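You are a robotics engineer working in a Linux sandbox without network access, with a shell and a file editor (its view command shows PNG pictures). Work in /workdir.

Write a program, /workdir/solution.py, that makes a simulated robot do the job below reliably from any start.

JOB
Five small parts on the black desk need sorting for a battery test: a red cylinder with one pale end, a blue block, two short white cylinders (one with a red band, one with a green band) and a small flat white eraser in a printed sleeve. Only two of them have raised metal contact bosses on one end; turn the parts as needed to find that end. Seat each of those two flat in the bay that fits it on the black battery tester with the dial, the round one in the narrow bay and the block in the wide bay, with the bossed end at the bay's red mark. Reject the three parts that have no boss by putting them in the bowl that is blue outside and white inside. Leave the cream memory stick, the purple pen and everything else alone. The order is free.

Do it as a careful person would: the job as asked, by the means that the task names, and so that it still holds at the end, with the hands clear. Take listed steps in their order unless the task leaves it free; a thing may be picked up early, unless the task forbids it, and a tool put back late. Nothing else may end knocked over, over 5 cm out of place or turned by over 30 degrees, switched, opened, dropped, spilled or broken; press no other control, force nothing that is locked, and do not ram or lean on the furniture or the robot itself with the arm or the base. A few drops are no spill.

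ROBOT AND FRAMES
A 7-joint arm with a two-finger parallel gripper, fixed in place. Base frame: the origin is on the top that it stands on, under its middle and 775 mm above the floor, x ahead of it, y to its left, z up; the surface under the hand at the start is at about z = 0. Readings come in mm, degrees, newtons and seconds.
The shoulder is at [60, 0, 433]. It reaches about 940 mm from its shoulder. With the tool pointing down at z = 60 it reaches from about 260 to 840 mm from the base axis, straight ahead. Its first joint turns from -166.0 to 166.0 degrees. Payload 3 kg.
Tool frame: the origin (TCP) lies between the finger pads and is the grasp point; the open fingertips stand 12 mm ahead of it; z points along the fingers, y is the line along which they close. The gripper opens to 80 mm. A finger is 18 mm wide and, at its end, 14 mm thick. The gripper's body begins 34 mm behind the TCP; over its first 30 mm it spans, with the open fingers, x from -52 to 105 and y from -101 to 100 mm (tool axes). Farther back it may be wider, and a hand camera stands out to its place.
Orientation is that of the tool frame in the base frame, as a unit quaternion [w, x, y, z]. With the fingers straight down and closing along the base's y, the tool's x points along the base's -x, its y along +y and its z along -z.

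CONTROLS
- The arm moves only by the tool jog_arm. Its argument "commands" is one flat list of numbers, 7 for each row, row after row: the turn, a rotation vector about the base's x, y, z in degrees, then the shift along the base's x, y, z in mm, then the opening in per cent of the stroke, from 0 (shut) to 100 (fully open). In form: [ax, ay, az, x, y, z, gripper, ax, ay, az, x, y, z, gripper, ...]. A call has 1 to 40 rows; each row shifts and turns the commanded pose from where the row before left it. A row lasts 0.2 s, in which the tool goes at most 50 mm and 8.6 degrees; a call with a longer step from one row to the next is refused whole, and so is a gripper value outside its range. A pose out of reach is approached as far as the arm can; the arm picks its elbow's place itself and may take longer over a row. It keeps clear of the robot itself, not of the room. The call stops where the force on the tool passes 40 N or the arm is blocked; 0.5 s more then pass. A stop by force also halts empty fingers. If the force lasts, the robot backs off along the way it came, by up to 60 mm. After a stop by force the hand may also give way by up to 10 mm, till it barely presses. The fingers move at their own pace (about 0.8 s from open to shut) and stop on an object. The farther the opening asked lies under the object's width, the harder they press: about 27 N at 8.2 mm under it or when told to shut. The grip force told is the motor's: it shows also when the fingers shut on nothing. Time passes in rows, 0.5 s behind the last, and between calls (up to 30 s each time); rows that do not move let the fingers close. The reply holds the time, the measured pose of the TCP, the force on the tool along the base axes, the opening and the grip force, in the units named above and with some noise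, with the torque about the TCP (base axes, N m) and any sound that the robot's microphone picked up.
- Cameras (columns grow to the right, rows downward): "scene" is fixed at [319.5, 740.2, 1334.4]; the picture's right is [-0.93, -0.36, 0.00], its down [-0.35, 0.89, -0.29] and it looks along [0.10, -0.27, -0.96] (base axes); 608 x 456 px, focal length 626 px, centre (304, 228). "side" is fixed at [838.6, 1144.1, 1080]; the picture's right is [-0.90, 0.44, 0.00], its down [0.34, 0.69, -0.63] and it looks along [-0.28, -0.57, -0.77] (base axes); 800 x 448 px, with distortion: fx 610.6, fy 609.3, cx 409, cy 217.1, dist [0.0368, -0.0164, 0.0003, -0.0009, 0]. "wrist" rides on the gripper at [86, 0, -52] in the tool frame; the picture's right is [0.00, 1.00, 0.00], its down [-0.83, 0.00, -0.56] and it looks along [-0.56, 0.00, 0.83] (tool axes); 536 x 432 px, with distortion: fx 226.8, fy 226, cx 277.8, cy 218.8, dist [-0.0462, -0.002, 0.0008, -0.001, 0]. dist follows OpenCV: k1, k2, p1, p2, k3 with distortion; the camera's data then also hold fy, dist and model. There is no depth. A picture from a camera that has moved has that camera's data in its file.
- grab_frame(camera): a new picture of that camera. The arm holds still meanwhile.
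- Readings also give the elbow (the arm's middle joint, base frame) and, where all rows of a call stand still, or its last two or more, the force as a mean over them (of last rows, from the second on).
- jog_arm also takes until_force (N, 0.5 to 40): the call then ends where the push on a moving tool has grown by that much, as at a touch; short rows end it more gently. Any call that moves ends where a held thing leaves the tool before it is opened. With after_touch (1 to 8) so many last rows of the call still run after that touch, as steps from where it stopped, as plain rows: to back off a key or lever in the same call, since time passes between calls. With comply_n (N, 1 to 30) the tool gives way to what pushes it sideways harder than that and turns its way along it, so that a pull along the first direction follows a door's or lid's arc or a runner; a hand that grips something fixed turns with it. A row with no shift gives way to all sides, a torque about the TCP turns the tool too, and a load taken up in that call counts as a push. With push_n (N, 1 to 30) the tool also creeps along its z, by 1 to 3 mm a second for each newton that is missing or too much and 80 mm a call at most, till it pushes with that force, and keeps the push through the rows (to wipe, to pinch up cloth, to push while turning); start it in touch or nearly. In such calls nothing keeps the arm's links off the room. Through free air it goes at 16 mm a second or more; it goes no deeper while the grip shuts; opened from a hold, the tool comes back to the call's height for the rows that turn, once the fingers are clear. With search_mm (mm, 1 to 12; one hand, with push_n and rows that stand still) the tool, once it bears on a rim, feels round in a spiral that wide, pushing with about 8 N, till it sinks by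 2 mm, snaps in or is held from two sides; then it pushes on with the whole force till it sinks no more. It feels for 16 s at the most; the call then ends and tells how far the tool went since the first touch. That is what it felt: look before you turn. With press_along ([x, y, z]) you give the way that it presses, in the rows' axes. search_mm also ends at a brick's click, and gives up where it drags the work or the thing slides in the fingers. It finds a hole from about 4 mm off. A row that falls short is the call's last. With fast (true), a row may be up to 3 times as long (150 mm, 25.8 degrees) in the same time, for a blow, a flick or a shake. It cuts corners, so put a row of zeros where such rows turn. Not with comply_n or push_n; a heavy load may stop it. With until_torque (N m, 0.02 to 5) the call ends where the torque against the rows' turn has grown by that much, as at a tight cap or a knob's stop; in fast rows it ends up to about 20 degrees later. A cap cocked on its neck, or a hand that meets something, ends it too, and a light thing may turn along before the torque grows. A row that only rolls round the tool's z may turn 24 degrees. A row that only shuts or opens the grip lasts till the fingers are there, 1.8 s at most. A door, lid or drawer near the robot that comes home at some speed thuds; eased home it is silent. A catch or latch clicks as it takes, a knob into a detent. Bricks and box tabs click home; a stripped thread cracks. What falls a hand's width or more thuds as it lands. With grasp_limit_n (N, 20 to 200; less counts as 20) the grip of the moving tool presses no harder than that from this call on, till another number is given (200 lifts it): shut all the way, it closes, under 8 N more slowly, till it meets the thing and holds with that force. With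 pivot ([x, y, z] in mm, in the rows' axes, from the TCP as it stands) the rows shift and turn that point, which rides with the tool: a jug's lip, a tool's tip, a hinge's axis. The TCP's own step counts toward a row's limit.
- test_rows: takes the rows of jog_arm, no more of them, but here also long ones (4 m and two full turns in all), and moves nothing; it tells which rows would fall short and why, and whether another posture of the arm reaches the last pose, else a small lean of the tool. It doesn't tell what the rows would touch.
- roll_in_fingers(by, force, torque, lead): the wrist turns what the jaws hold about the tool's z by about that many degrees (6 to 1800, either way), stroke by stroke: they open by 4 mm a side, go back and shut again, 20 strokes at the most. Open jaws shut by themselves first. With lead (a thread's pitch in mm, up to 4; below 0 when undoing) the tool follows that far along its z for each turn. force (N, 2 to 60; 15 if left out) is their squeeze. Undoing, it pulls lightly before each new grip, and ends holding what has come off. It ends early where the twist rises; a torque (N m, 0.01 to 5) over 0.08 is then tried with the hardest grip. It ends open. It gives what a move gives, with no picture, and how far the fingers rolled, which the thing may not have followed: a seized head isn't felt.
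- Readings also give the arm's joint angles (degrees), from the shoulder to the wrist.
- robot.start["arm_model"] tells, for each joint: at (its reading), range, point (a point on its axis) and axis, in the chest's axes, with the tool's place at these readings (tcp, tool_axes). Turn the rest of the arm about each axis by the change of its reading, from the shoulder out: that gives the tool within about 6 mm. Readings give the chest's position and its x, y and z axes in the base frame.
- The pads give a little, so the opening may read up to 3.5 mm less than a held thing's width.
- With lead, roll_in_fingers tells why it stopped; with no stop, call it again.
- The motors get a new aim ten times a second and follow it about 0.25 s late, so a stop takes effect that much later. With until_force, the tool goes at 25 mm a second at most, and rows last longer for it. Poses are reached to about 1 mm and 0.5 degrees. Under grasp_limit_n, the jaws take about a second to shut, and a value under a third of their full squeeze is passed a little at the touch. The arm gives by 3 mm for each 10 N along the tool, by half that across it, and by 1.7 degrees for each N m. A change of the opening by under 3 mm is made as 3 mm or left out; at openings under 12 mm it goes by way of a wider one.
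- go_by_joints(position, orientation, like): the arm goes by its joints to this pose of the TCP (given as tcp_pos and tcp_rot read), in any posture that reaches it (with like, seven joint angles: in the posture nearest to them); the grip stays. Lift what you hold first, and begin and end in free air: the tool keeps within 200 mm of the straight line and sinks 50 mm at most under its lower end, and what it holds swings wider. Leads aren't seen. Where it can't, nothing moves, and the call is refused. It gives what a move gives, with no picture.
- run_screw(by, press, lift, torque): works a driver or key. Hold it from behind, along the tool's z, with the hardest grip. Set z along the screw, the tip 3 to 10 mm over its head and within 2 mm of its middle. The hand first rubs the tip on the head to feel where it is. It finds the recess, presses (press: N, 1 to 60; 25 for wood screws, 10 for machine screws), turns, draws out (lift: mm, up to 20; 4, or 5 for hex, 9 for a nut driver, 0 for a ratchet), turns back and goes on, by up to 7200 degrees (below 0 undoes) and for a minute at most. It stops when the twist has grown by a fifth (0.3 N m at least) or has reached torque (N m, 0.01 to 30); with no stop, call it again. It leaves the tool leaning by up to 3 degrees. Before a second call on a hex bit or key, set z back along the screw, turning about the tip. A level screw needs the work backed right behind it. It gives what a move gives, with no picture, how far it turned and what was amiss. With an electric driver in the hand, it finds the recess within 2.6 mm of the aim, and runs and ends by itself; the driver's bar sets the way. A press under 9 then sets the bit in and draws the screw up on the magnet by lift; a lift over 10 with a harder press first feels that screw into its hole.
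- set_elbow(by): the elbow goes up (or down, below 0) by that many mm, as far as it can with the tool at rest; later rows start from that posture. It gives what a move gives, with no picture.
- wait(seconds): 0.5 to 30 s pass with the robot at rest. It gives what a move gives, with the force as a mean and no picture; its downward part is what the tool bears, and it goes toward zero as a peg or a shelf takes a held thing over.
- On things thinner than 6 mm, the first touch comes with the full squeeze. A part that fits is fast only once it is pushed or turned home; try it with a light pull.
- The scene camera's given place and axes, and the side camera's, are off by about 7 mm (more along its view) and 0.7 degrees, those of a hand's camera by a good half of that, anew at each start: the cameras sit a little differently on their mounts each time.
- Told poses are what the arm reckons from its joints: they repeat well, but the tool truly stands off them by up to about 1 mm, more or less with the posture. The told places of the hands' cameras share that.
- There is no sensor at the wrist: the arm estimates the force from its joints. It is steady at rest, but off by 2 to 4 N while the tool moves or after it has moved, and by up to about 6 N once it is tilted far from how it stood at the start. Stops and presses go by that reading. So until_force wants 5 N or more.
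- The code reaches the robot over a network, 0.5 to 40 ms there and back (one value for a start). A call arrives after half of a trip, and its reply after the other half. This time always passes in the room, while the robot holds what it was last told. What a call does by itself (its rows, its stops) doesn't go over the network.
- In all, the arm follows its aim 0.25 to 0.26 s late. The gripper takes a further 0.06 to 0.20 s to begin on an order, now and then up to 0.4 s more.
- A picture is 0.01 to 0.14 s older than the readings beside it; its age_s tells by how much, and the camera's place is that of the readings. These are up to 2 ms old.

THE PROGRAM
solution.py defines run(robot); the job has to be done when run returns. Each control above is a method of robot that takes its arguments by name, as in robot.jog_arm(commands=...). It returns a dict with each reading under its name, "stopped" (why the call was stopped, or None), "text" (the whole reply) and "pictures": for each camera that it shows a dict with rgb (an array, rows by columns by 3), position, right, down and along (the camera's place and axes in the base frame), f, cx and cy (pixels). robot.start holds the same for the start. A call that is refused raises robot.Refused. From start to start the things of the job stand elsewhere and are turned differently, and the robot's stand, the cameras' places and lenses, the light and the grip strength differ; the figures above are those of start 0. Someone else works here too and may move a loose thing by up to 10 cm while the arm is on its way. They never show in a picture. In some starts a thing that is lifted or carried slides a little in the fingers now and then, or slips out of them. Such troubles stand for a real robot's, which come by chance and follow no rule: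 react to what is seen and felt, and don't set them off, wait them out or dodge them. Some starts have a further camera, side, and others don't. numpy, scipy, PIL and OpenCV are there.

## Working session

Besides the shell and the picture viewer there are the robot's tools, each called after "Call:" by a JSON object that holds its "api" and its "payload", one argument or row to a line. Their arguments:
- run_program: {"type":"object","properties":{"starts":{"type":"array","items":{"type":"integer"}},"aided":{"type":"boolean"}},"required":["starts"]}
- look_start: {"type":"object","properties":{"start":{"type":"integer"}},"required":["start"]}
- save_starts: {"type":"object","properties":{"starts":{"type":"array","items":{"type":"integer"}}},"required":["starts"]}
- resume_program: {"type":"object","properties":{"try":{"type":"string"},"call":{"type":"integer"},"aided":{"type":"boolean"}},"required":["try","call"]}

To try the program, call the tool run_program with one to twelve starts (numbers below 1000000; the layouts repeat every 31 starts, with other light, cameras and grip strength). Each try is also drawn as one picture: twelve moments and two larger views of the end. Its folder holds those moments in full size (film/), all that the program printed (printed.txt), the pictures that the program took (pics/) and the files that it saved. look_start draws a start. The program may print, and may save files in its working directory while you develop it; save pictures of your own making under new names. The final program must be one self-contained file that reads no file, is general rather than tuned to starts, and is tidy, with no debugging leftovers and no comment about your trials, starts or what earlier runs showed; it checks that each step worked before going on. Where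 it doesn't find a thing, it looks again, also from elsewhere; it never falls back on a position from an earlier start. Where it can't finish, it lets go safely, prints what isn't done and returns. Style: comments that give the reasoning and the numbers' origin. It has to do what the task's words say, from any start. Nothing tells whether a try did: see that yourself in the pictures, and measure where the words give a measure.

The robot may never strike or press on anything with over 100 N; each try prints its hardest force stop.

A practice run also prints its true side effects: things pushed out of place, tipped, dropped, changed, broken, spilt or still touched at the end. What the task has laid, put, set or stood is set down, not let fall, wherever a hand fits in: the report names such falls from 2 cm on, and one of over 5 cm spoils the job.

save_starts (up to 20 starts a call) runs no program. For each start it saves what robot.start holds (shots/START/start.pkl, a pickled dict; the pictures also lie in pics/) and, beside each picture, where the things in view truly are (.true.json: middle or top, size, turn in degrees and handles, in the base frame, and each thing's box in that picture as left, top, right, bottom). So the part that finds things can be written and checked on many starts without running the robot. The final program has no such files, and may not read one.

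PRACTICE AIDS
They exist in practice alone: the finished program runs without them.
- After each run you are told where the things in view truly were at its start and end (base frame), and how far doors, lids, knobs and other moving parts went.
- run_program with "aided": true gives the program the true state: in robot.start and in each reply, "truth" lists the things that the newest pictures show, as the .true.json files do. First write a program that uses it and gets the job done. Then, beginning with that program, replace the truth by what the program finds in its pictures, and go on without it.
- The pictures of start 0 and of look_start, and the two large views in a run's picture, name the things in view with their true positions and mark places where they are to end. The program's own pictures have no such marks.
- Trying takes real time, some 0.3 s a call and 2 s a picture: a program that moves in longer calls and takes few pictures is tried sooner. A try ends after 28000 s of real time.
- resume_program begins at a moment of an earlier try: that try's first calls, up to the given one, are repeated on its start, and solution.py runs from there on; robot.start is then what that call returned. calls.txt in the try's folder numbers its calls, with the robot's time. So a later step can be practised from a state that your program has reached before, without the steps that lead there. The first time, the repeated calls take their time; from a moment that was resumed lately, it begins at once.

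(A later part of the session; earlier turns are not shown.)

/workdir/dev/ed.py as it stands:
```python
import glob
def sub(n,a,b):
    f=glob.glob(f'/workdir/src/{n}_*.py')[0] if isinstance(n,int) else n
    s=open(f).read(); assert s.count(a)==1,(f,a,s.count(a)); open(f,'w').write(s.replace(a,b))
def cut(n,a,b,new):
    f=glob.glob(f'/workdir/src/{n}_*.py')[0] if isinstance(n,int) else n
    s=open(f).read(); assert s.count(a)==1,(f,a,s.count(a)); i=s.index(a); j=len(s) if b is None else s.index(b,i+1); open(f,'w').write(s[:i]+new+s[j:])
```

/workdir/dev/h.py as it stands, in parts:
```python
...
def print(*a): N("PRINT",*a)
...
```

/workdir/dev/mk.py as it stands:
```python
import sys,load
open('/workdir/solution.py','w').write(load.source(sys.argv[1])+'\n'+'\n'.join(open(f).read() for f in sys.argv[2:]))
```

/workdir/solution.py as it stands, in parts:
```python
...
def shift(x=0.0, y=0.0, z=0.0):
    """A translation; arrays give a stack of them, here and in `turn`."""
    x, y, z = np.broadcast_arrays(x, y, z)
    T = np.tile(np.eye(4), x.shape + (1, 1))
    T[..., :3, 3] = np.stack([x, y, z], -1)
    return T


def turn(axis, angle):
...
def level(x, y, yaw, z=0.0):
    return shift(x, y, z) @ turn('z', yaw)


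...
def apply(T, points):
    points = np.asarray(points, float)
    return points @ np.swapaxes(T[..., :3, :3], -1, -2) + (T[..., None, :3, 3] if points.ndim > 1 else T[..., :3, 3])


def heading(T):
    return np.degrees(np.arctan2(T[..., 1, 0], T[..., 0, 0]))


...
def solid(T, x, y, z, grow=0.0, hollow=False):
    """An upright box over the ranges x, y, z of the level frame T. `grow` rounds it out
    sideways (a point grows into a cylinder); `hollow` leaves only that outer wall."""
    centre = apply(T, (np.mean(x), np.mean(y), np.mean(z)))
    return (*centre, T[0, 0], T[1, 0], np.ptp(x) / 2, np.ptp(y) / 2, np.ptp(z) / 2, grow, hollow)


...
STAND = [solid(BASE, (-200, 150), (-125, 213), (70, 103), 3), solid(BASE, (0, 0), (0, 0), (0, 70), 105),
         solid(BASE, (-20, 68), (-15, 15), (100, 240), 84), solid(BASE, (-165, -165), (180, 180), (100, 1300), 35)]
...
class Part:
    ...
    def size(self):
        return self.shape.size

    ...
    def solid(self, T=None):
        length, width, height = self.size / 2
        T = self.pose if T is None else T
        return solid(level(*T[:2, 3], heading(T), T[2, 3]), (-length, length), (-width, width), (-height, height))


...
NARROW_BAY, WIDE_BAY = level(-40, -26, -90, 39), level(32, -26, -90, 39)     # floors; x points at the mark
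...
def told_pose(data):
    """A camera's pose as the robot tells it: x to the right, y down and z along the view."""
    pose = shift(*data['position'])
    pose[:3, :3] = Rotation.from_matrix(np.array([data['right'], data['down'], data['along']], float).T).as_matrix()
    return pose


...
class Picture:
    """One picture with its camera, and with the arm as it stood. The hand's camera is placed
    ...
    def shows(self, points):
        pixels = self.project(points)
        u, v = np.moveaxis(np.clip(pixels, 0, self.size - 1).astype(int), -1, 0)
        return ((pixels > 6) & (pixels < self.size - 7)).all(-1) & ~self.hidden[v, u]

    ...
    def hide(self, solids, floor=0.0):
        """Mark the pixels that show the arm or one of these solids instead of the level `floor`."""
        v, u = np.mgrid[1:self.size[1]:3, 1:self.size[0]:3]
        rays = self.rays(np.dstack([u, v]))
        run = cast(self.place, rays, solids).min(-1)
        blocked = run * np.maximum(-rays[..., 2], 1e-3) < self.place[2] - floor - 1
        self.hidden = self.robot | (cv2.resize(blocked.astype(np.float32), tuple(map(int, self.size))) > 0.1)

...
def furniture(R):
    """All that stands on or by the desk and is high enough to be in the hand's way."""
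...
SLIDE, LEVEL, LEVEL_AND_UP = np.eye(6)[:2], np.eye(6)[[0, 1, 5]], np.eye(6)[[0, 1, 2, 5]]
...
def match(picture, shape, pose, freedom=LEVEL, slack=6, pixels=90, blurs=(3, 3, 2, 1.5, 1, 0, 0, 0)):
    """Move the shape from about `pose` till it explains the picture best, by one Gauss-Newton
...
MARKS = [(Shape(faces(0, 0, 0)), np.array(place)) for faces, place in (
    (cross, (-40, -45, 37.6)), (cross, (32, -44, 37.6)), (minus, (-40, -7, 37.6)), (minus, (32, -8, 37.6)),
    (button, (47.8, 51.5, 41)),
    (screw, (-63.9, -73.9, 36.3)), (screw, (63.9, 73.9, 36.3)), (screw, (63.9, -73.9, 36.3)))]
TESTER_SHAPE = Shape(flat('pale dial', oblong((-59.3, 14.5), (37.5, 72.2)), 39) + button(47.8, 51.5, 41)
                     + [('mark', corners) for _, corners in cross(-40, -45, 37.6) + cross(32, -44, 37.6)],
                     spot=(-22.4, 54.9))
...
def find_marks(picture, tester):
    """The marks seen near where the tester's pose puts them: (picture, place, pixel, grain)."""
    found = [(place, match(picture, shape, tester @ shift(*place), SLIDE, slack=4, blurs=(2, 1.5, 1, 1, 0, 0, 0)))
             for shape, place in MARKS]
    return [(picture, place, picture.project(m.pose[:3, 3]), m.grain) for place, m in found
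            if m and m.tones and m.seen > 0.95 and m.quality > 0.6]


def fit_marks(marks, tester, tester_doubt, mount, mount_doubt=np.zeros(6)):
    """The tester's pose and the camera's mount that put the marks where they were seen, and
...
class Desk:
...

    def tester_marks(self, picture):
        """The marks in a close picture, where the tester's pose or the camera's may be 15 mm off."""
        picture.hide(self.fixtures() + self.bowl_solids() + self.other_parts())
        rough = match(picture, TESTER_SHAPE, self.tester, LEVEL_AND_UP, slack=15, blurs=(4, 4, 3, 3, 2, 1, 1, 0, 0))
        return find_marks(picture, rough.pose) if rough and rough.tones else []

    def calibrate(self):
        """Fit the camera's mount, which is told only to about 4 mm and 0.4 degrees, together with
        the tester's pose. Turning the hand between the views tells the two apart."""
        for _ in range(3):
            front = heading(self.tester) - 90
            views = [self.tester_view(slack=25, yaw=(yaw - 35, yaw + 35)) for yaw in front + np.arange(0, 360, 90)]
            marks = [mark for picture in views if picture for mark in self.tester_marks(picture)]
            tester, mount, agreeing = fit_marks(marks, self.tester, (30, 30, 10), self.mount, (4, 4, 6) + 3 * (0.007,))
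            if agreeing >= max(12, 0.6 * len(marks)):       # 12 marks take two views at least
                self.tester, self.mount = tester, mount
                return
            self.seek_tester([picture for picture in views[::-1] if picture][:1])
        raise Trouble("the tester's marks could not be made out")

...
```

```bash
cd /workdir; python3 - <<'EOF'
import glob,json,cv2,numpy as np
fs=sorted(glob.glob('/workdir/runs/055_start659/pics/*_wrist.json'))
for f in fs:
    j=json.load(open(f)); print(f.split('/')[-1][:3],[round(v) for v in j['position']],end='; ')
fs=[f for f in fs if 120<int(f.split('/')[-1][:3])<180][:12]
ims=[]
for f in fs:
    im=cv2.imread(f[:-4]+'png'); im=cv2.resize(im,None,fx=.72,fy=.72,interpolation=cv2.INTER_AREA); cv2.putText(im,f.split('/')[-1][:3],(4,18),0,0.6,(0,255,255),2); ims.append(im)
while len(ims)%4: ims.append(ims[0]*0)
cv2.imwrite('dev/m659.png',np.vstack([np.hstack(ims[i:i+4]) for i in range(0,len(ims),4)]))
EOF
cat src/40_camera.py src/55_match.py
```

```text
000 [85, 440, 358]; 004 [232, 577, 364]; 010 [207, 317, 174]; 014 [290, 182, 179]; 016 [302, 204, 189]; 019 [286, 247, 177]; 021 [440, 273, 326]; 024 [411, 149, 214]; 027 [366, 302, 165]; 032 [421, 364, 124]; 044 [495, 472, 154]; 051 [496, 472, 155]; 055 [268, 348, 154]; 059 [287, 314, 117]; 071 [405, 365, 158]; 078 [404, 365, 158]; 083 [518, 201, 225]; 086 [402, 162, 228]; 090 [348, -3, 177]; 094 [388, 235, 224]; 097 [310, 154, 207]; 103 [564, 13, 341]; 110 [601, -28, 170]; 115 [596, 15, 143]; 136 [360, 375, 157]; 142 [360, 375, 157]; 144 [332, 347, 165]; 150 [313, 398, 125]; 161 [288, 199, 144]; 169 [177, 185, 178]; 172 [281, 269, 180]; 174 [361, 227, 172]; 178 [402, 226, 126]; 189 [143, 232, 157]; 197 [129, 136, 179]; 200 [228, 231, 168]; 204 [161, 182, 178];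 206 [265, 284, 196]; 208 [267, 212, 183]; 210 [269, 198, 187]; 212 [271, 181, 186]; 214 [182, 167, 187]; 216 [269, 269, 178]; 220 [212, 426, 308]; # ======================================================================================
# Pictures.
# ======================================================================================

def told_pose(data):
    """A camera's pose as the robot tells it: x to the right, y down and z along the view."""
    pose = shift(*data['position'])
    pose[:3, :3] = Rotation.from_matrix(np.array([data['right'], data['down'], data['along']], float).T).as_matrix()
    return pose


def white_balanced(rgb):
    """The colours without the cast of light and camera. Every view is full of the black desk,
    whose red and blue are 1.08 and 1.01 times its green in the mean over many lights."""
    pixels = cv2.blur(rgb, (5, 5))[::4, ::4].reshape(-1, 3)
    bright = pixels.max(1)
    desk = pixels[(bright > 8) & (bright < 60) & (bright < 1.7 * pixels.min(1))]
    if len(desk) < 200:
        return rgb
    return np.minimum(rgb * (np.float32([1.08, 1, 1.01]) / np.median(desk / desk[:, 1:2], 0)), 255)


class Picture:
    """One picture with its camera, and with the arm as it stood. The hand's camera is placed
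    by its `mount` in the tool frame, which can be calibrated; a fixed one as it is told."""

    def __init__(self, data, arm, mount=None):
        self.rgb = white_balanced(np.array(data['rgb'], np.float32)[..., :3])
        self.tool = arm.pose
        self.pose = told_pose(data) if mount is None else self.tool @ mount
        self.focal = np.array([data['f'], data.get('fy', data['f'])], float)
        self.centre = np.array([data['cx'], data['cy']], float)
        self.dist = np.array(data.get('dist', [0] * 5), float)
        self.size = np.array(self.rgb.shape[1::-1])
        self.robot = self.robot_mask(arm.q, arm.width)
        self.hidden = self.robot

    @property
    def place(self):
        return self.pose[:3, 3]

    def project(self, points, pose=None):
        """Pixels (... x 2) of points; those behind or far beside the camera land far outside."""
        pose = self.pose if pose is None else pose
        p = (np.asarray(points, float) - pose[:3, 3]) @ pose[:3, :3]
        depth = np.maximum(p[..., 2], 1e-3)
        x, y = p[..., 0] / depth, p[..., 1] / depth
        k1, k2, p1, p2, k3 = self.dist
        r2 = np.minimum(x * x + y * y, 3.0)
        gain = 1 + r2 * (k1 + r2 * (k2 + r2 * k3))
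        x, y = np.clip(x, -9, 9), np.clip(y, -9, 9)
        return np.stack([x * gain + 2 * p1 * x * y + p2 * (r2 + 2 * x * x),
                         y * gain + 2 * p2 * x * y + p1 * (r2 + 2 * y * y)], -1) * self.focal + self.centre

    def rays(self, pixels):
        pixels = np.asarray(pixels, float)
        K = np.array([[self.focal[0], 0, self.centre[0]], [0, self.focal[1], self.centre[1]], [0, 0, 1]])
        flat = cv2.undistortPointsIter(pixels.reshape(-1, 1, 2), K, self.dist, None, None, (3, 20, 1e-7))[:, 0]
        return unit(np.c_[flat, np.ones(len(flat))] @ self.pose[:3, :3].T).reshape(pixels.shape[:-1] + (3,))

    def on_level(self, pixels, z):
        rays = self.rays(pixels)
        return self.place + rays * ((z - self.place[2]) / np.minimum(rays[..., 2:], -1e-3))

    def shows(self, points):
        pixels = self.project(points)
        u, v = np.moveaxis(np.clip(pixels, 0, self.size - 1).astype(int), -1, 0)
        return ((pixels > 6) & (pixels < self.size - 7)).all(-1) & ~self.hidden[v, u]

    def grain(self, points):
        """About how many mm a pixel covers at these points."""
        return (points - self.place) @ self.pose[:3, 2] / self.focal[0]

    def hide(self, solids, floor=0.0):
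        """Mark the pixels that show the arm or one of these solids instead of the level `floor`."""
        v, u = np.mgrid[1:self.size[1]:3, 1:self.size[0]:3]
        rays = self.rays(np.dstack([u, v]))
        run = cast(self.place, rays, solids).min(-1)
        blocked = run * np.maximum(-rays[..., 2], 1e-3) < self.place[2] - floor - 1
        self.hidden = self.robot | (cv2.resize(blocked.astype(np.float32), tuple(map(int, self.size))) > 0.1)

    def robot_mask(self, posture, opening):
        """The pixels that the arm may cover, with a margin for the camera's own error."""
        centres = sphere_centres(link_frames(posture), opening + 3)[0]     # the fingers' corners stand out
        far = norm(centres - self.place, axis=1)
        on_hand = far.min() < 40
        mask = np.zeros(self.size[::-1], np.uint8)
        ring = np.linspace(0, 2 * np.pi, 16)[:, None]
        for centre, radius, distance, link in zip(centres, SPHERES[:, 4], far, SPHERE_LINK):
            way = (centre - self.place) / distance
            if distance < radius + 25 or way @ self.pose[:3, 2] < 0.35:
                continue
            radius += 3 if on_hand and link == 7 else 6 + 0.012 * distance
            side = unit(np.cross(way, self.pose[:3, 0]))
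            outline = self.project(centre + radius * (np.cos(ring) * side + np.sin(ring) * np.cross(way, side)))
            cv2.fillConvexPoly(mask, cv2.convexHull(np.round(outline).astype(np.int32)), 1)
        return mask > 0


def in_sight(places, points, solids):
    """Whether no solid lies between each place and each point; both broadcast as ... x 3."""
    way = points - places
    return cast(places, unit(way), solids).min(-1) > norm(way, axis=-1) - 6


def viewing(mount, opening, spots, solids, distance, side=(0, 0), slack=12, yaw=(-180, 180)):
    """(family, bounds) of hand poses whose camera shows the spots in the part of its picture
    above the fingers, from about that distance and from within about `slack` degrees of a
    `side`, which is (heading, angle off the vertical)."""
    target = spots.mean(0)
    wanted = (turn('z', side[0]) @ turn('y', side[1]))[:3, 2]

    def family(x):
        yaw, pitch, roll, u, v, far = x.T
        camera = hand_down(yaw, pitch, roll) @ mount
        way = (camera[:, :3, :3] @ unit(np.c_[u, v, np.ones(len(x))])[..., None])[..., 0]
        camera[:, :3, 3] = target - way * (far * distance)[:, None]
        p = apply(inv(camera), spots)
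        framed = (np.abs(p[..., 0]) < p[..., 2]) & (p[..., 1] > -0.85 * p[..., 2]) & (p[..., 1] < 0.28 * p[..., 2])
        seen = (framed & in_sight(camera[:, None, :3, 3], spots, solids)).mean(1)
        off = np.degrees(np.arccos(np.clip(-way @ wanted, -1, 1)))
        merit = 60 * (seen - 1) - 0.15 / slack * np.maximum(off - slack, 0) ** 2 - 30 * np.log(far) ** 2
        return (camera @ inv(mount))[:, None], np.full(len(x), opening), merit - 0.001 * (pitch ** 2 + 3 * roll ** 2)

    return family, [yaw, (-15, 55), (-30, 30), (-0.4, 0.4), (-0.55, 0.1), (0.75, 1.8)]


def triangulate(places, points):
    """Where the rays from several cameras' places through their own guesses of some points meet."""
    rays = unit(np.array(points) - np.array(places)[:, None])
    across = np.eye(3) - rays[..., :, None] * rays[..., None, :]
    return np.linalg.solve(across.sum(0), (across @ np.array(places)[:, None, :, None]).sum(0))[..., 0]
# ======================================================================================
# Finding things: a shape is drawn as the camera would see it, and moved till it matches.
# ======================================================================================

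class Shape:
    """Flat faces (paint, corners anticlockwise from outside) in drawing order. The colour of
    each paint is taken from the picture, so light and colour cast don't matter; a paint's
    first word is the tone that it must then turn out to have. `size` is a part's length, width
    and height as it lies; `spot` is the middle of the bright patch by which it is first noticed."""

    def __init__(self, faces, size=(0, 0, 0), spot=(0, 0), symmetric=False):
        self.paints = list(dict.fromkeys(paint for paint, _ in faces))
        self.corners = np.concatenate([corners for _, corners in faces]).astype(float)
        ends = np.cumsum([len(corners) for _, corners in faces])
        self.faces = [(self.paints.index(paint) + 1, slice(end - len(corners), end))
                      for (paint, corners), end in zip(faces, ends)]
        self.anchors = np.array([corners[0] for _, corners in faces], float)
        self.normals = np.array([np.cross(np.subtract(c[1], c[0]), np.subtract(c[2], c[1])) for _, c in faces])
        self.radius = norm(np.ptp(self.corners, axis=0)) / 2
        self.size, self.spot, self.symmetric = np.array(size, float), np.array(spot, float), symmetric


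def circle(radius, a=0.0, b=0.0, count=12):
    angles = np.arange(count) * 360 / count
    return np.c_[a + radius * cos(angles), b + radius * sin(angles)]


def oblong(a, b):
    return np.array([(a[0], b[0]), (a[1], b[0]), (a[1], b[1]), (a[0], b[1])], float)


def flat(paint, outline, z):
    """A level face with that outline in (x, y)."""
    return [(paint, np.c_[outline, np.full(len(outline), z)])]


def cap(paint, outline, x, facing):
    """An end face with that outline in (y, z), facing along +x (1) or -x (-1)."""
    return [(paint, np.c_[np.full(len(outline), x), outline][::facing])]


def tube(paint, outline, x0, x1):
    """The sides of a body with that outline in (y, z); a list gives each side its own paint."""
    paints = [paint] * len(outline) if isinstance(paint, str) else paint
    return [(name, np.array([(x0, *a), (x0, *b), (x1, *b), (x1, *a)]))
            for name, a, b in zip(paints, outline, np.roll(outline, -1, 0))]


def has_tone(tone, colour, ground):
    """Whether a colour is of that tone; the limits lie halfway between the tones as seen."""
    red, green, blue = colour + 10
    return {'red': red > 1.25 * max(green, blue), 'green': green > 1.08 * max(red, blue - 5),
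            'blue': blue > 1.3 * red and blue > 1.05 * green, 'purple': min(red, blue) > 1.1 * green,
            'yellow': min(red, green) > 1.15 * blue,
            'pale': colour.min() > 0.65 * colour.max() and colour.mean() > 1.2 * ground.mean() + 12}.get(tone, True)


class Match(namedtuple('Match', 'shape pose quality overlap tones seen grain')):
    """A shape's best pose. `quality` is the share of the contrast near it that it explains,
    `overlap` how well it covers what stands out there, `seen` how much of it is in sight."""

    @property
    def score(self):
        return self.quality + self.overlap


# Ways in which a shape may move, as rows (shift, turn vector) in its own frame.
SLIDE, LEVEL, LEVEL_AND_UP = np.eye(6)[:2], np.eye(6)[[0, 1, 5]], np.eye(6)[[0, 1, 2, 5]]


class Window:
    """The part of a picture round a shape, binned so that drawing stays cheap."""

    def __init__(self, picture, shape, pose, slack, pixels):
        self.picture, self.shape = picture, shape
        corners = apply(pose, shape.corners)
        self.grain = picture.grain(corners.mean(0))
        outline = picture.project(corners)
        margin = (slack + 4) / max(self.grain, 0.2) + 3
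        self.corner = np.clip(outline.min(0) - margin, 0, picture.size).astype(int)
        end = np.clip(outline.max(0) + margin, 0, picture.size).astype(int)
        self.bin = max(int(np.ceil((end - self.corner).max() / pixels)), 1)
        self.columns, self.rows = (end - self.corner) // self.bin
        self.empty = min(self.columns, self.rows) < 6 or self.grain <= 0
        if not self.empty:
            self.rgb, self.usable = self.cut(picture.rgb), self.cut(picture.hidden)[..., 0] == 0
            v, u = np.mgrid[:3 * self.rows, :3 * self.columns] // 3
            self.cell = (v * self.columns + u) * (len(shape.paints) + 1)
            self.slopes = np.dstack([u / self.columns - 0.5, v / self.rows - 0.5])[::3, ::3].reshape(-1, 2)

    def cut(self, image):
        (u, v), n = self.corner, self.bin
        image = image[v:v + self.rows * n, u:u + self.columns * n]
        return image.reshape(self.rows, n, self.columns, n, -1).mean((1, 3))

    def cover(self, pose, blur):
        """The share of each pixel that the ground and each paint take: 3 x 3 samples, blurred."""
        shape = self.shape
        outline = (self.picture.project(apply(pose, shape.corners)) - self.corner + 0.5) * 3 / self.bin - 0.5
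        outline = np.round(np.clip(outline, -2000, 2000) * 16).astype(np.int32)
        facing = ((apply(inv(pose), self.picture.place) - shape.anchors) * shape.normals).sum(1) > 0
        canvas = np.zeros(self.cell.shape, np.uint8)
        for (paint, corners), drawn in zip(shape.faces, facing):
            if drawn:
                cv2.fillConvexPoly(canvas, outline[corners], paint, shift=4)
        count = len(shape.paints) + 1
        shares = np.bincount((self.cell + canvas).ravel(), minlength=self.rows * self.columns * count)
        shares = shares.reshape(self.rows, self.columns, count).astype(np.float32) / 9
        return cv2.GaussianBlur(shares, (0, 0), np.hypot(blur, 0.8 / self.bin)).reshape(-1, count)


def moved(pose, motion):
    step = shift(*motion[:3])
    step[:3, :3] = Rotation.from_rotvec(motion[3:]).as_matrix()
    return pose @ step


def match(picture, shape, pose, freedom=LEVEL, slack=6, pixels=90, blurs=(3, 3, 2, 1.5, 1, 0, 0, 0)):
    """Move the shape from about `pose` till it explains the picture best, by one Gauss-Newton
    step at each of the blurs. Returns a Match, or None if the shape is out of sight."""
    window = Window(picture, shape, pose, slack, pixels)
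    if window.empty:
        return None
    pixel = window.grain * window.bin
    freedom = freedom * np.repeat([1, 1.5 / shape.radius], 3)       # a unit moves the rim by about 1 mm
    ring = np.ones((2 * int(3.5 / pixel + 1.5) + 1,) * 2, np.uint8)
    trust = 1.0
    for blur in (*blurs, None):
        usable = window.usable.astype(np.float32)
        image = window.rgb * usable[..., None]
        if blur:        # what is hidden must not bleed into the rest
            image = cv2.GaussianBlur(image, (0, 0), blur) / (cv2.GaussianBlur(usable, (0, 0), blur)[..., None] + 1e-6)
        image, cover = image.reshape(-1, 3), window.cover(pose, blur or 0)
        body = 1 - cover[:, 0]
        near = cv2.dilate((body > 0.2).reshape(usable.shape).astype(np.uint8), ring).ravel() * usable.ravel()
        if body @ near < 4:
            return None
        weight = near * trust
        basis = np.c_[cover, window.slopes * cover[:, :1]]
        gram = (basis.T * weight) @ basis + 0.05 * np.eye(basis.shape[1])
        mean = weight @ image / weight.sum()
        colours = mean + np.linalg.solve(gram, (basis.T * weight) @ (image - mean))
        colours[-2:] -= mean
        error = image - basis @ colours
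        contrast = ((image - colours[0] - window.slopes @ colours[-2:]) ** 2).sum(1)
        if blur is None:
            break
        # Clutter beside the thing and highlights on it count for little.
        trust = 1 / (1 + (error ** 2).sum(1) / (0.3 * (near * body) @ contrast / (near @ body) + 1))
        probe = pixel * (0.5 + 0.3 * blur)
        rates = np.array([(window.cover(moved(pose, probe * way), blur) - window.cover(moved(pose, -probe * way), blur))
                          @ colours[:-2] for way in freedom]) / (2 * probe)
        # The part of a move that other colours would explain as well says nothing about the pose.
        rates = (rates - basis @ np.linalg.solve(gram, (basis.T * weight) @ rates)).reshape(len(freedom), -1)
        weighted = rates * np.repeat(near * trust, 3)
        normal = weighted @ rates.T
        damping = (0.003 * normal.diagonal().max() + 1e-6) * np.eye(len(freedom))
        step = np.linalg.solve(normal + damping, weighted @ error.ravel())
        step *= min(1.0, pixel * (2 + blur) / (norm(step) + 1e-9))
        pose = moved(pose, step @ freedom)
    areas = near @ cover
    least = max(3, 0.003 * areas[1:].sum())
    shown = {paint: colours[i + 1] for i, paint in enumerate(shape.paints) if areas[i + 1] > least}
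    tones = all(has_tone(paint.split()[0], shown.get(paint, colours[0]), colours[0]) for paint in shape.paints)
    outline = picture.project(apply(pose, shape.corners))
    whole, drawn = (cv2.contourArea(cv2.convexHull(points.astype(np.float32)))
                    for points in (outline, np.clip(outline, 0, picture.size)))
    seen = (body @ near) / body.sum() * drawn / max(whole, 1e-6)
    there = contrast > 0.1 * (near * body) @ contrast / (near @ body)
    overlap = near @ (there & (body > 0.3)) / (near @ (there | (body > 0.3)) + 1e-6)
    quality = 1 - near @ (error ** 2).sum(1) / (near @ contrast + 1e-6)
    return Match(shape, pose, quality, overlap, tones, seen, window.grain)


def top_view(picture, frame, x, y, z, cell):
    """The picture as a map of the level z over the ranges x, y of a frame: (colours, which
    cells it shows, the cells' places)."""
    v, u = np.mgrid[y[0]:y[1]:cell, x[0]:x[1]:cell]
    places = apply(frame, np.dstack([u, v, np.full(u.shape, z)]))
    pixels = picture.project(places).astype(np.float32)
    hidden = cv2.remap(picture.hidden.astype(np.uint8), pixels, None, cv2.INTER_NEAREST, borderValue=1)
    return cv2.remap(picture.rgb, pixels, None, cv2.INTER_LINEAR), hidden == 0, places


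def standing_out(colours, shown, reach):
    """How much brighter each cell is than the ground within `reach` cells (a top-hat filter)."""
    bright = np.where(shown, np.sqrt(cv2.GaussianBlur(colours.max(-1), (0, 0), 0.6)), 99).astype(np.float32)
    ground = cv2.morphologyEx(bright, cv2.MORPH_OPEN, np.ones((reach, reach)))
    return np.where(shown & (ground < 99), np.maximum(bright - ground - 0.7, 0), 0).astype(np.float32)


def bright_spots(picture, frame, x, y, z, width, most):
    """Level poses of the patches about that wide which stand out most, x along their length."""
    colours, shown, places = top_view(picture, frame, x, y, z, width / 6)
    excess = cv2.morphologyEx(standing_out(colours, shown, 25), cv2.MORPH_OPEN, np.ones((3, 3)))      # no thin lines
    response = cv2.GaussianBlur(excess, (0, 0), 3)
    rows, columns = np.nonzero((response == cv2.dilate(response, np.ones((7, 7)))) & (response > 0.5))
    spots = []
    for i in np.argsort(-response[rows, columns])[:3 * most]:
        around = np.s_[max(rows[i] - 24, 0):rows[i] + 25, max(columns[i] - 24, 0):columns[i] + 25]
        middle, core = places[rows[i], columns[i]], np.maximum(excess[around] - 0.5 * response[rows[i], columns[i]], 0)
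        for _ in range(4):
            weight = core * np.exp(-(norm(places[around] - middle, axis=-1) / (1.7 * width)) ** 4)
            middle = np.tensordot(weight, places[around], 2) / (weight.sum() + 1e-9)
        offsets = (places[around] - middle) @ [1, 1j, 0]
        if all(norm(spot[:2, 3] - middle[:2]) > width / 2 for spot in spots):
            spots.append(level(*middle[:2], np.degrees(np.angle((weight * offsets ** 2).sum())) / 2))
    return spots[:most]


def recognise(picture, shape, spot, height):
    """The best match of a shape whose middle lies at that height, begun from a bright spot."""
    turns = (0, 90) if shape.symmetric else (0, 180, 90, 270)
    starts = [spot @ level(0, 0, angle, height) @ shift(*-shape.spot) for angle in turns]
    rough = [match(picture, shape, pose, slack=10, pixels=45, blurs=(2, 1.5, 1, 0.5)) for pose in starts]
    rough = [m for m in rough if m]
    if not rough:
        return None
    return match(picture, shape, max(rough, key=lambda m: m.quality + 0.1 * m.tones).pose, blurs=(1.5, 1, 0, 0, 0))
```

View /workdir/dev/m659.png

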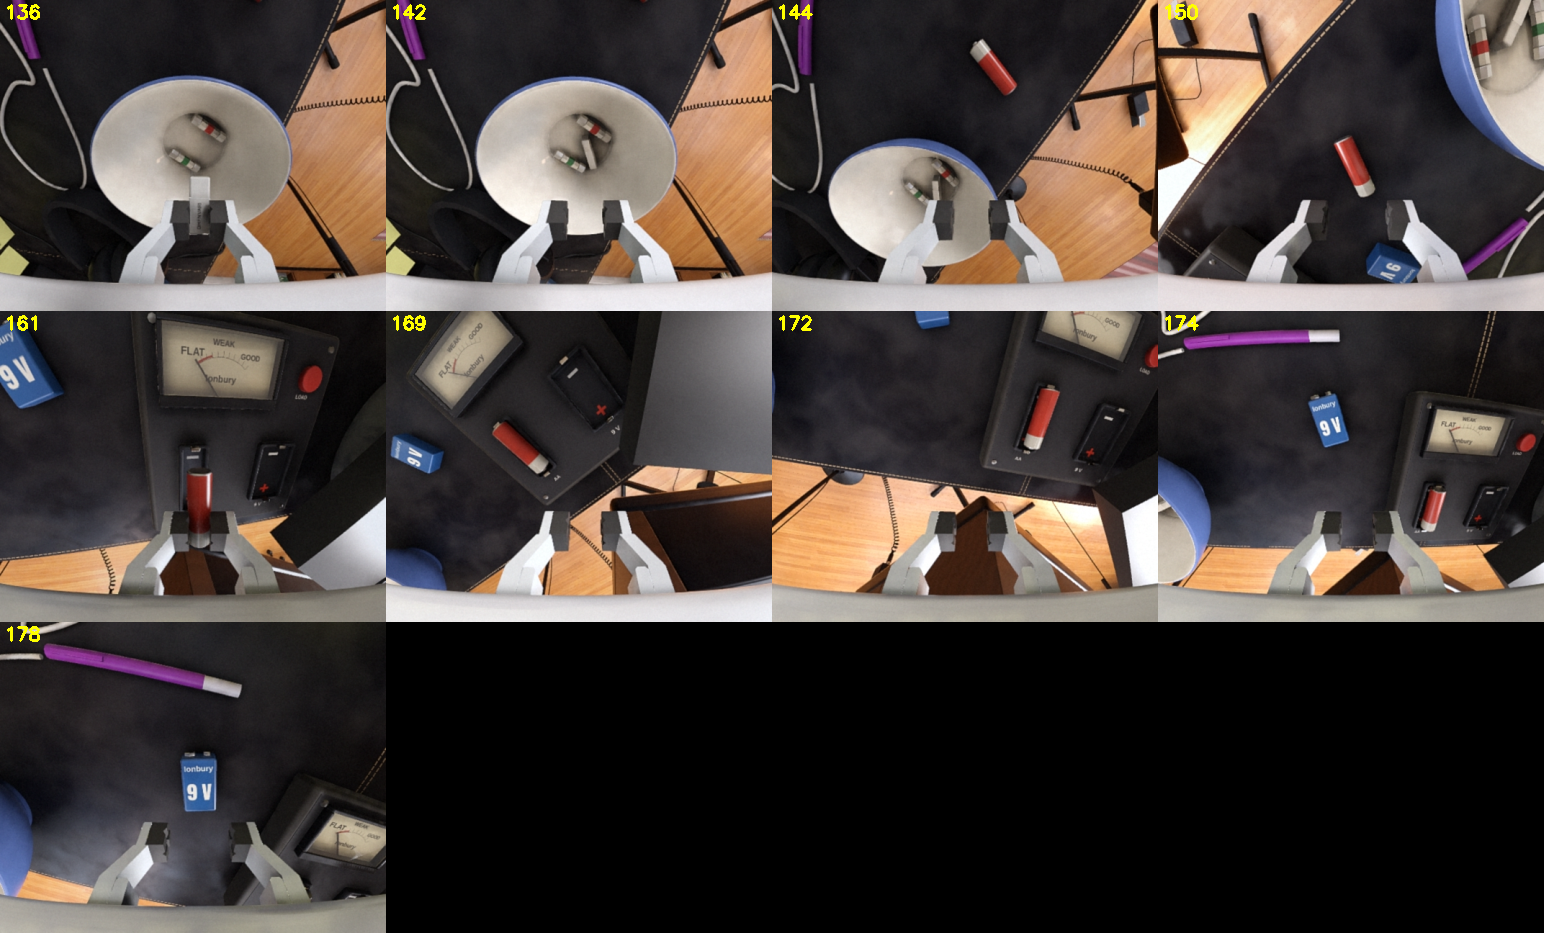

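```bash
cd /workdir; python3 - <<'EOF'
import glob,json,cv2,numpy as np
ims=[]
for n in (197,200,204,206,208,210,212,214):
    im=cv2.imread(f'runs/055_start659/pics/{n:03d}_wrist.png'); im=cv2.resize(im,None,fx=.72,fy=.72,interpolation=cv2.INTER_AREA); cv2.putText(im,str(n),(4,18),0,0.6,(0,255,255),2); ims.append(im)
cv2.imwrite('dev/m659.png',np.vstack([np.hstack(ims[i:i+4]) for i in range(0,len(ims),4)]))
EOF
cat runs/055_start659/pics/208_wrist.json; ls dev | tr '\n' ' '
```

```text
{"position": [267.2, 211.6, 183.4], "right": [0.8089, -0.5815, -0.0871], "down": [-0.4354, -0.6919, 0.576], "along": [-0.3952, -0.4279, -0.8128], "f": 226.8, "cx": 277.8, "cy": 218.8, "fy": 226.0, "dist": [-0.0462, -0.002, 0.0008, -0.001, 0], "model": "radial", "age_s": 0.095}ba.py clean_022.py clean_028.py clean_037.py clean_040.py clean_049.py clean_054.py common.py d1.py devlib.py e1.py e10.py e11.py e2.py e3.py e4.py e5.py e6.py e7.py e8.py e9.py ed.py fake.py h.py inj.py injs.py kin0.py load.py m54.png m606.png m659.png mk.py mont.py mont54.py nosort.py notes_set.pkl o.png o1.py o12.png o2.png o2.py o28.png o3.py o4.py o5.py o6.py only.py onlyb.py probe.py pv.py pw.py r0.txt r1.txt slide_res.pkl slide_set.pkl sm.sh sph0.py src_bak1 src_bak2 src_bak3 src_bak4 t1.py t10.py t11.py t12.py t13.py t14.py t15.py t16.py t17.py t18.py t19.py t2.py t20.py t21.py t22.py t23.py t24.py t25.py t26.py t27.py t28.py t29.py t3.py t30.py t31.py t32.py t33.py t34.py t35.py t36.py t4.py t5.py t6.py t7.py t8.py t9.py t_ba.py t_ba2.py t_bowl.py t_feas.py t_hand.py t_marks.py t_parts.py t_room.py t_room2.py t_rows.py t_tester.py t_tune.py tab.py tab2.py up.py v1.py v2.py v3.py v4.py v5.py v6.py v7.py world0.py x1.py x2.py 
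```

View /workdir/dev/m659.png

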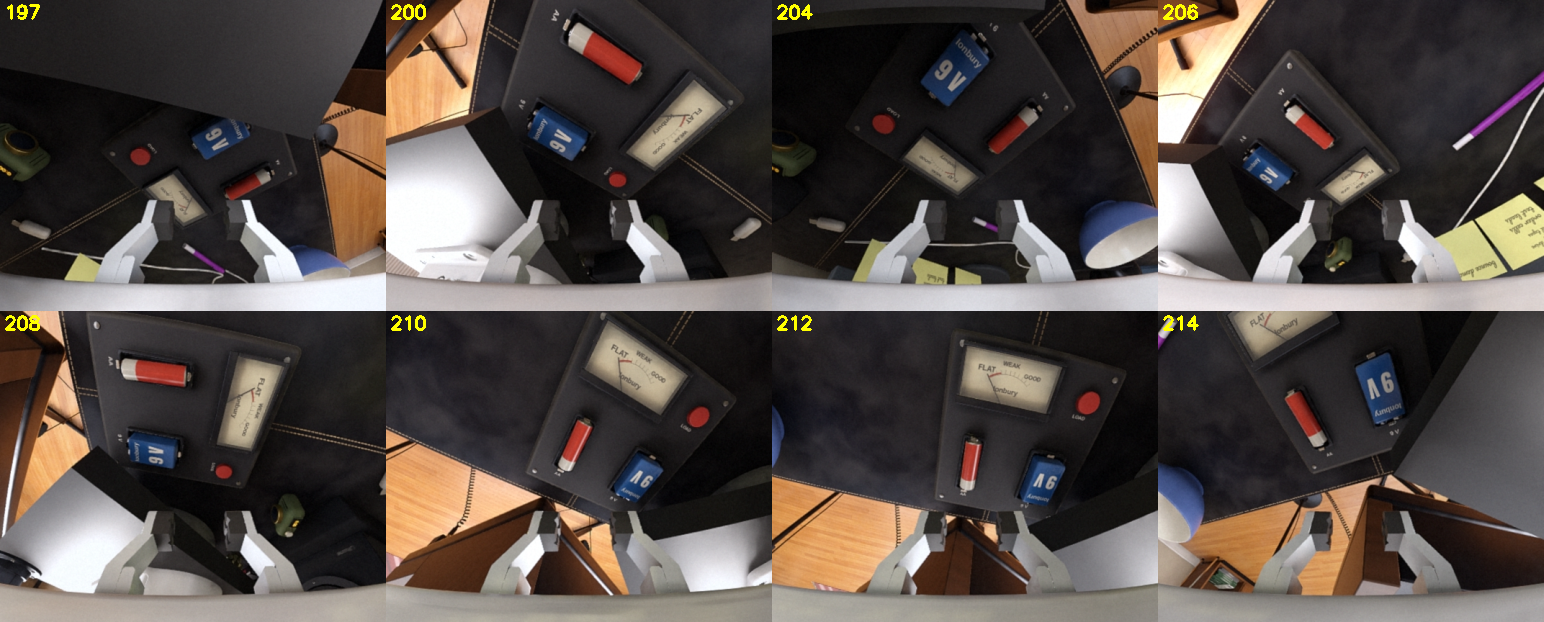

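```bash
cd /workdir; cat > dev/t40.py <<'EOF'
import sys,json,numpy as np,cv2
sys.path.insert(0,'/workdir')
import solution as S
from solution import *
np.set_printoptions(suppress=True,precision=1,linewidth=200)
class A: pass
def pic(d,n):
    j=json.load(open(f'{d}/pics/{n:03d}_wrist.json')); j['rgb']=cv2.imread(f'{d}/pics/{n:03d}_wrist.png')[...,::-1]
    Picture.robot_mask=lambda s,*a:np.zeros(s.size[::-1],bool)
    a=A(); a.pose=told_pose(j); a.q=None; a.width=30
    return Picture(j,a,np.eye(4))
D=turn('z',-135); o=np.array([196.5,205.5,0])-apply(D,[-4,-26,0]); D[:2,3]=o[:2]
names='crossN crossW minusN minusW button s-- s++ s+-'.split()
for d,ns in (('runs/055_start659',(200,204,206,208,210,212,214,216)),):
  for n in ns:
    p=pic(d,n)
    r=match(p,TESTER_SHAPE,D,LEVEL_AND_UP,slack=15,blurs=(4,4,3,3,2,1,1,0,0))
    out=[]
    for nm,(sh,pl) in list(zip(names,MARKS))[4:]:
        m=match(p,sh,r.pose@shift(*pl),SLIDE,slack=4,blurs=(2,1.5,1,1,0,0,0))
        out.append(f'{nm}:'+('-' if not m else f'{m.quality:.2f}{"T" if m.tones else "f"}'))
    print(n,'rough',(inv(D)@r.pose)[:3,3],round(heading(inv(D)@r.pose),1),r.tones,round(r.quality,2),*out)
EOF
python3 dev/t40.py
```

```text
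200 rough [ 0.6 -0.6 -5.6] 0.9 True 0.86 button:0.88T s--:- s++:-0.00f s+-:0.03f
204 rough [  1.7   2.1 -11.1] -1.4 True 0.86 button:0.88T s--:-0.01f s++:0.87T s+-:-
206 rough [-1.4 -4.5 -2.9] -0.9 False 0.73 button:0.51f s--:0.81T s++:0.19f s+-:0.07f
208 rough [  0.9   1.3 -12.1] 0.8 True 0.86 button:0.91T s--:0.00f s++:0.76T s+-:0.01f
210 rough [-0.2  4.5 -9.2] -0.0 True 0.89 button:0.90T s--:-0.00f s++:0.78T s+-:0.14T
212 rough [-0.4  4.7 -7.6] 0.0 True 0.89 button:0.91T s--:0.78T s++:0.86T s+-:0.32T
214 rough [-1.9  5.8 -8.9] -1.7 False 0.85 button:- s--:0.15f s++:- s+-:0.21f
216 rough [ 2.3  5.3 -9.3] 1.2 True 0.83 button:0.91T s--:0.03f s++:0.73T s+-:0.11T
```

```bash
cd /workdir; ls runs/*/log.pkl | wc -l; cat > dev/t41.py <<'EOF'
import sys,glob,pickle,numpy as np,cv2
sys.path.insert(0,'/workdir')
from solution import *
from multiprocessing import Pool
class A: pass
def work(f):
    try: L=pickle.load(open(f,'rb'))['log']
    except Exception: return []
    rng=np.random.default_rng(0); out=[]
    for e in L:
        if e['cam']!='wrist' or 'measure_on_tester' not in e['stack'] or 'png' not in e: continue
        tr={t['name']:t for t in e['truth']}
        if not all(k in tr and tr[k]['centre'][2]>40 for k in ('aa cell','nine volt battery')): continue
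        a=A(); a.pose=e['tool']; a.q=e['q']; a.width=e['width']
        d=dict(e['data'],rgb=cv2.imdecode(e['png'],1)); p=Picture(d,a,e['mount']); T=e['tester']
        p.hide(list(furniture(e['room']))+list(STAND)+[solid(T@NARROW_BAY,(-25,25),(-7,7),(0,14)),solid(T@WIDE_BAY,(-24,24),(-13,13),(0,17))])
        if not p.shows(apply(T,TESTER_SHAPE.corners[:40])).all(): continue
        G=T@level(*rng.uniform(-5,5,2),rng.uniform(-2,2)); row=[len(find_marks(p,T))]
        for fr in (LEVEL_AND_UP,LEVEL):
            r=match(p,TESTER_SHAPE,G,fr,slack=15,blurs=(4,4,3,3,2,1,1,0,0))
            m=find_marks(p,r.pose) if r and r.tones else []
            row.append(fit_marks(m,G,(30,30,10),e['mount'])[2])
        out.append(row)
    return out
if __name__=='__main__':
    fs=sorted(glob.glob('runs/0[3-5]*/log.pkl'))
    R=np.array([r for o in Pool(4).map(work,fs) for r in o]); print(len(fs),len(R))
    for k in (2,3): print('>=%d: at the known pose, free height, level'%k,(R>=k).sum(0))
EOF
time python3 dev/t41.py
```

```text
71
28 51
>=2: at the known pose, free height, level [42 39 42]
>=3: at the known pose, free height, level [35 14 36]
real	0m15.231s
user	0m23.390s
sys	0m1.252s
```

```bash
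cd /workdir/dev; cat > e3.py <<'EOF'
from ed import *
sub(60,'''    def tester_marks(self, picture):
        """The marks in a close picture, where the tester's pose or the camera's may be 15 mm off."""
''','''    def tester_marks(self, picture, freedom=LEVEL):
        """The marks in a close picture, where the tester's pose or the camera's may be 15 mm off.
        Its height is left free only for an uncalibrated camera, as the dial tells that poorly."""
''')
sub(60,"self.tester, LEVEL_AND_UP, slack=15","self.tester, freedom, slack=15")
sub(60,"""            marks = [mark for picture in views if picture for mark in self.tester_marks(picture)]
""","""            marks = [mark for picture in views if picture for mark in self.tester_marks(picture, LEVEL_AND_UP)]
""")
EOF
python3 e3.py && python3 mk.py 99; cd ..; diff dev/clean_054.py solution.py; cp solution.py dev/clean_056.py; awk 'length>120' solution.py | wc -l; python3 -c "import solution" && echo ok
```

```text
1664,1665c1664,1666
<     def tester_marks(self, picture):
<         """The marks in a close picture, where the tester's pose or the camera's may be 15 mm off."""
---
>     def tester_marks(self, picture, freedom=LEVEL):
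>         """The marks in a close picture, where the tester's pose or the camera's may be 15 mm off.
>         Its height is left free only for an uncalibrated camera, as the dial tells that poorly."""
1667c1668
<         rough = match(picture, TESTER_SHAPE, self.tester, LEVEL_AND_UP, slack=15, blurs=(4, 4, 3, 3, 2, 1, 1, 0, 0))
---
>         rough = match(picture, TESTER_SHAPE, self.tester, freedom, slack=15, blurs=(4, 4, 3, 3, 2, 1, 1, 0, 0))
1676c1677
<             marks = [mark for picture in views if picture for mark in self.tester_marks(picture)]
---
>             marks = [mark for picture in views if picture for mark in self.tester_marks(picture, LEVEL_AND_UP)]
0
ok
```

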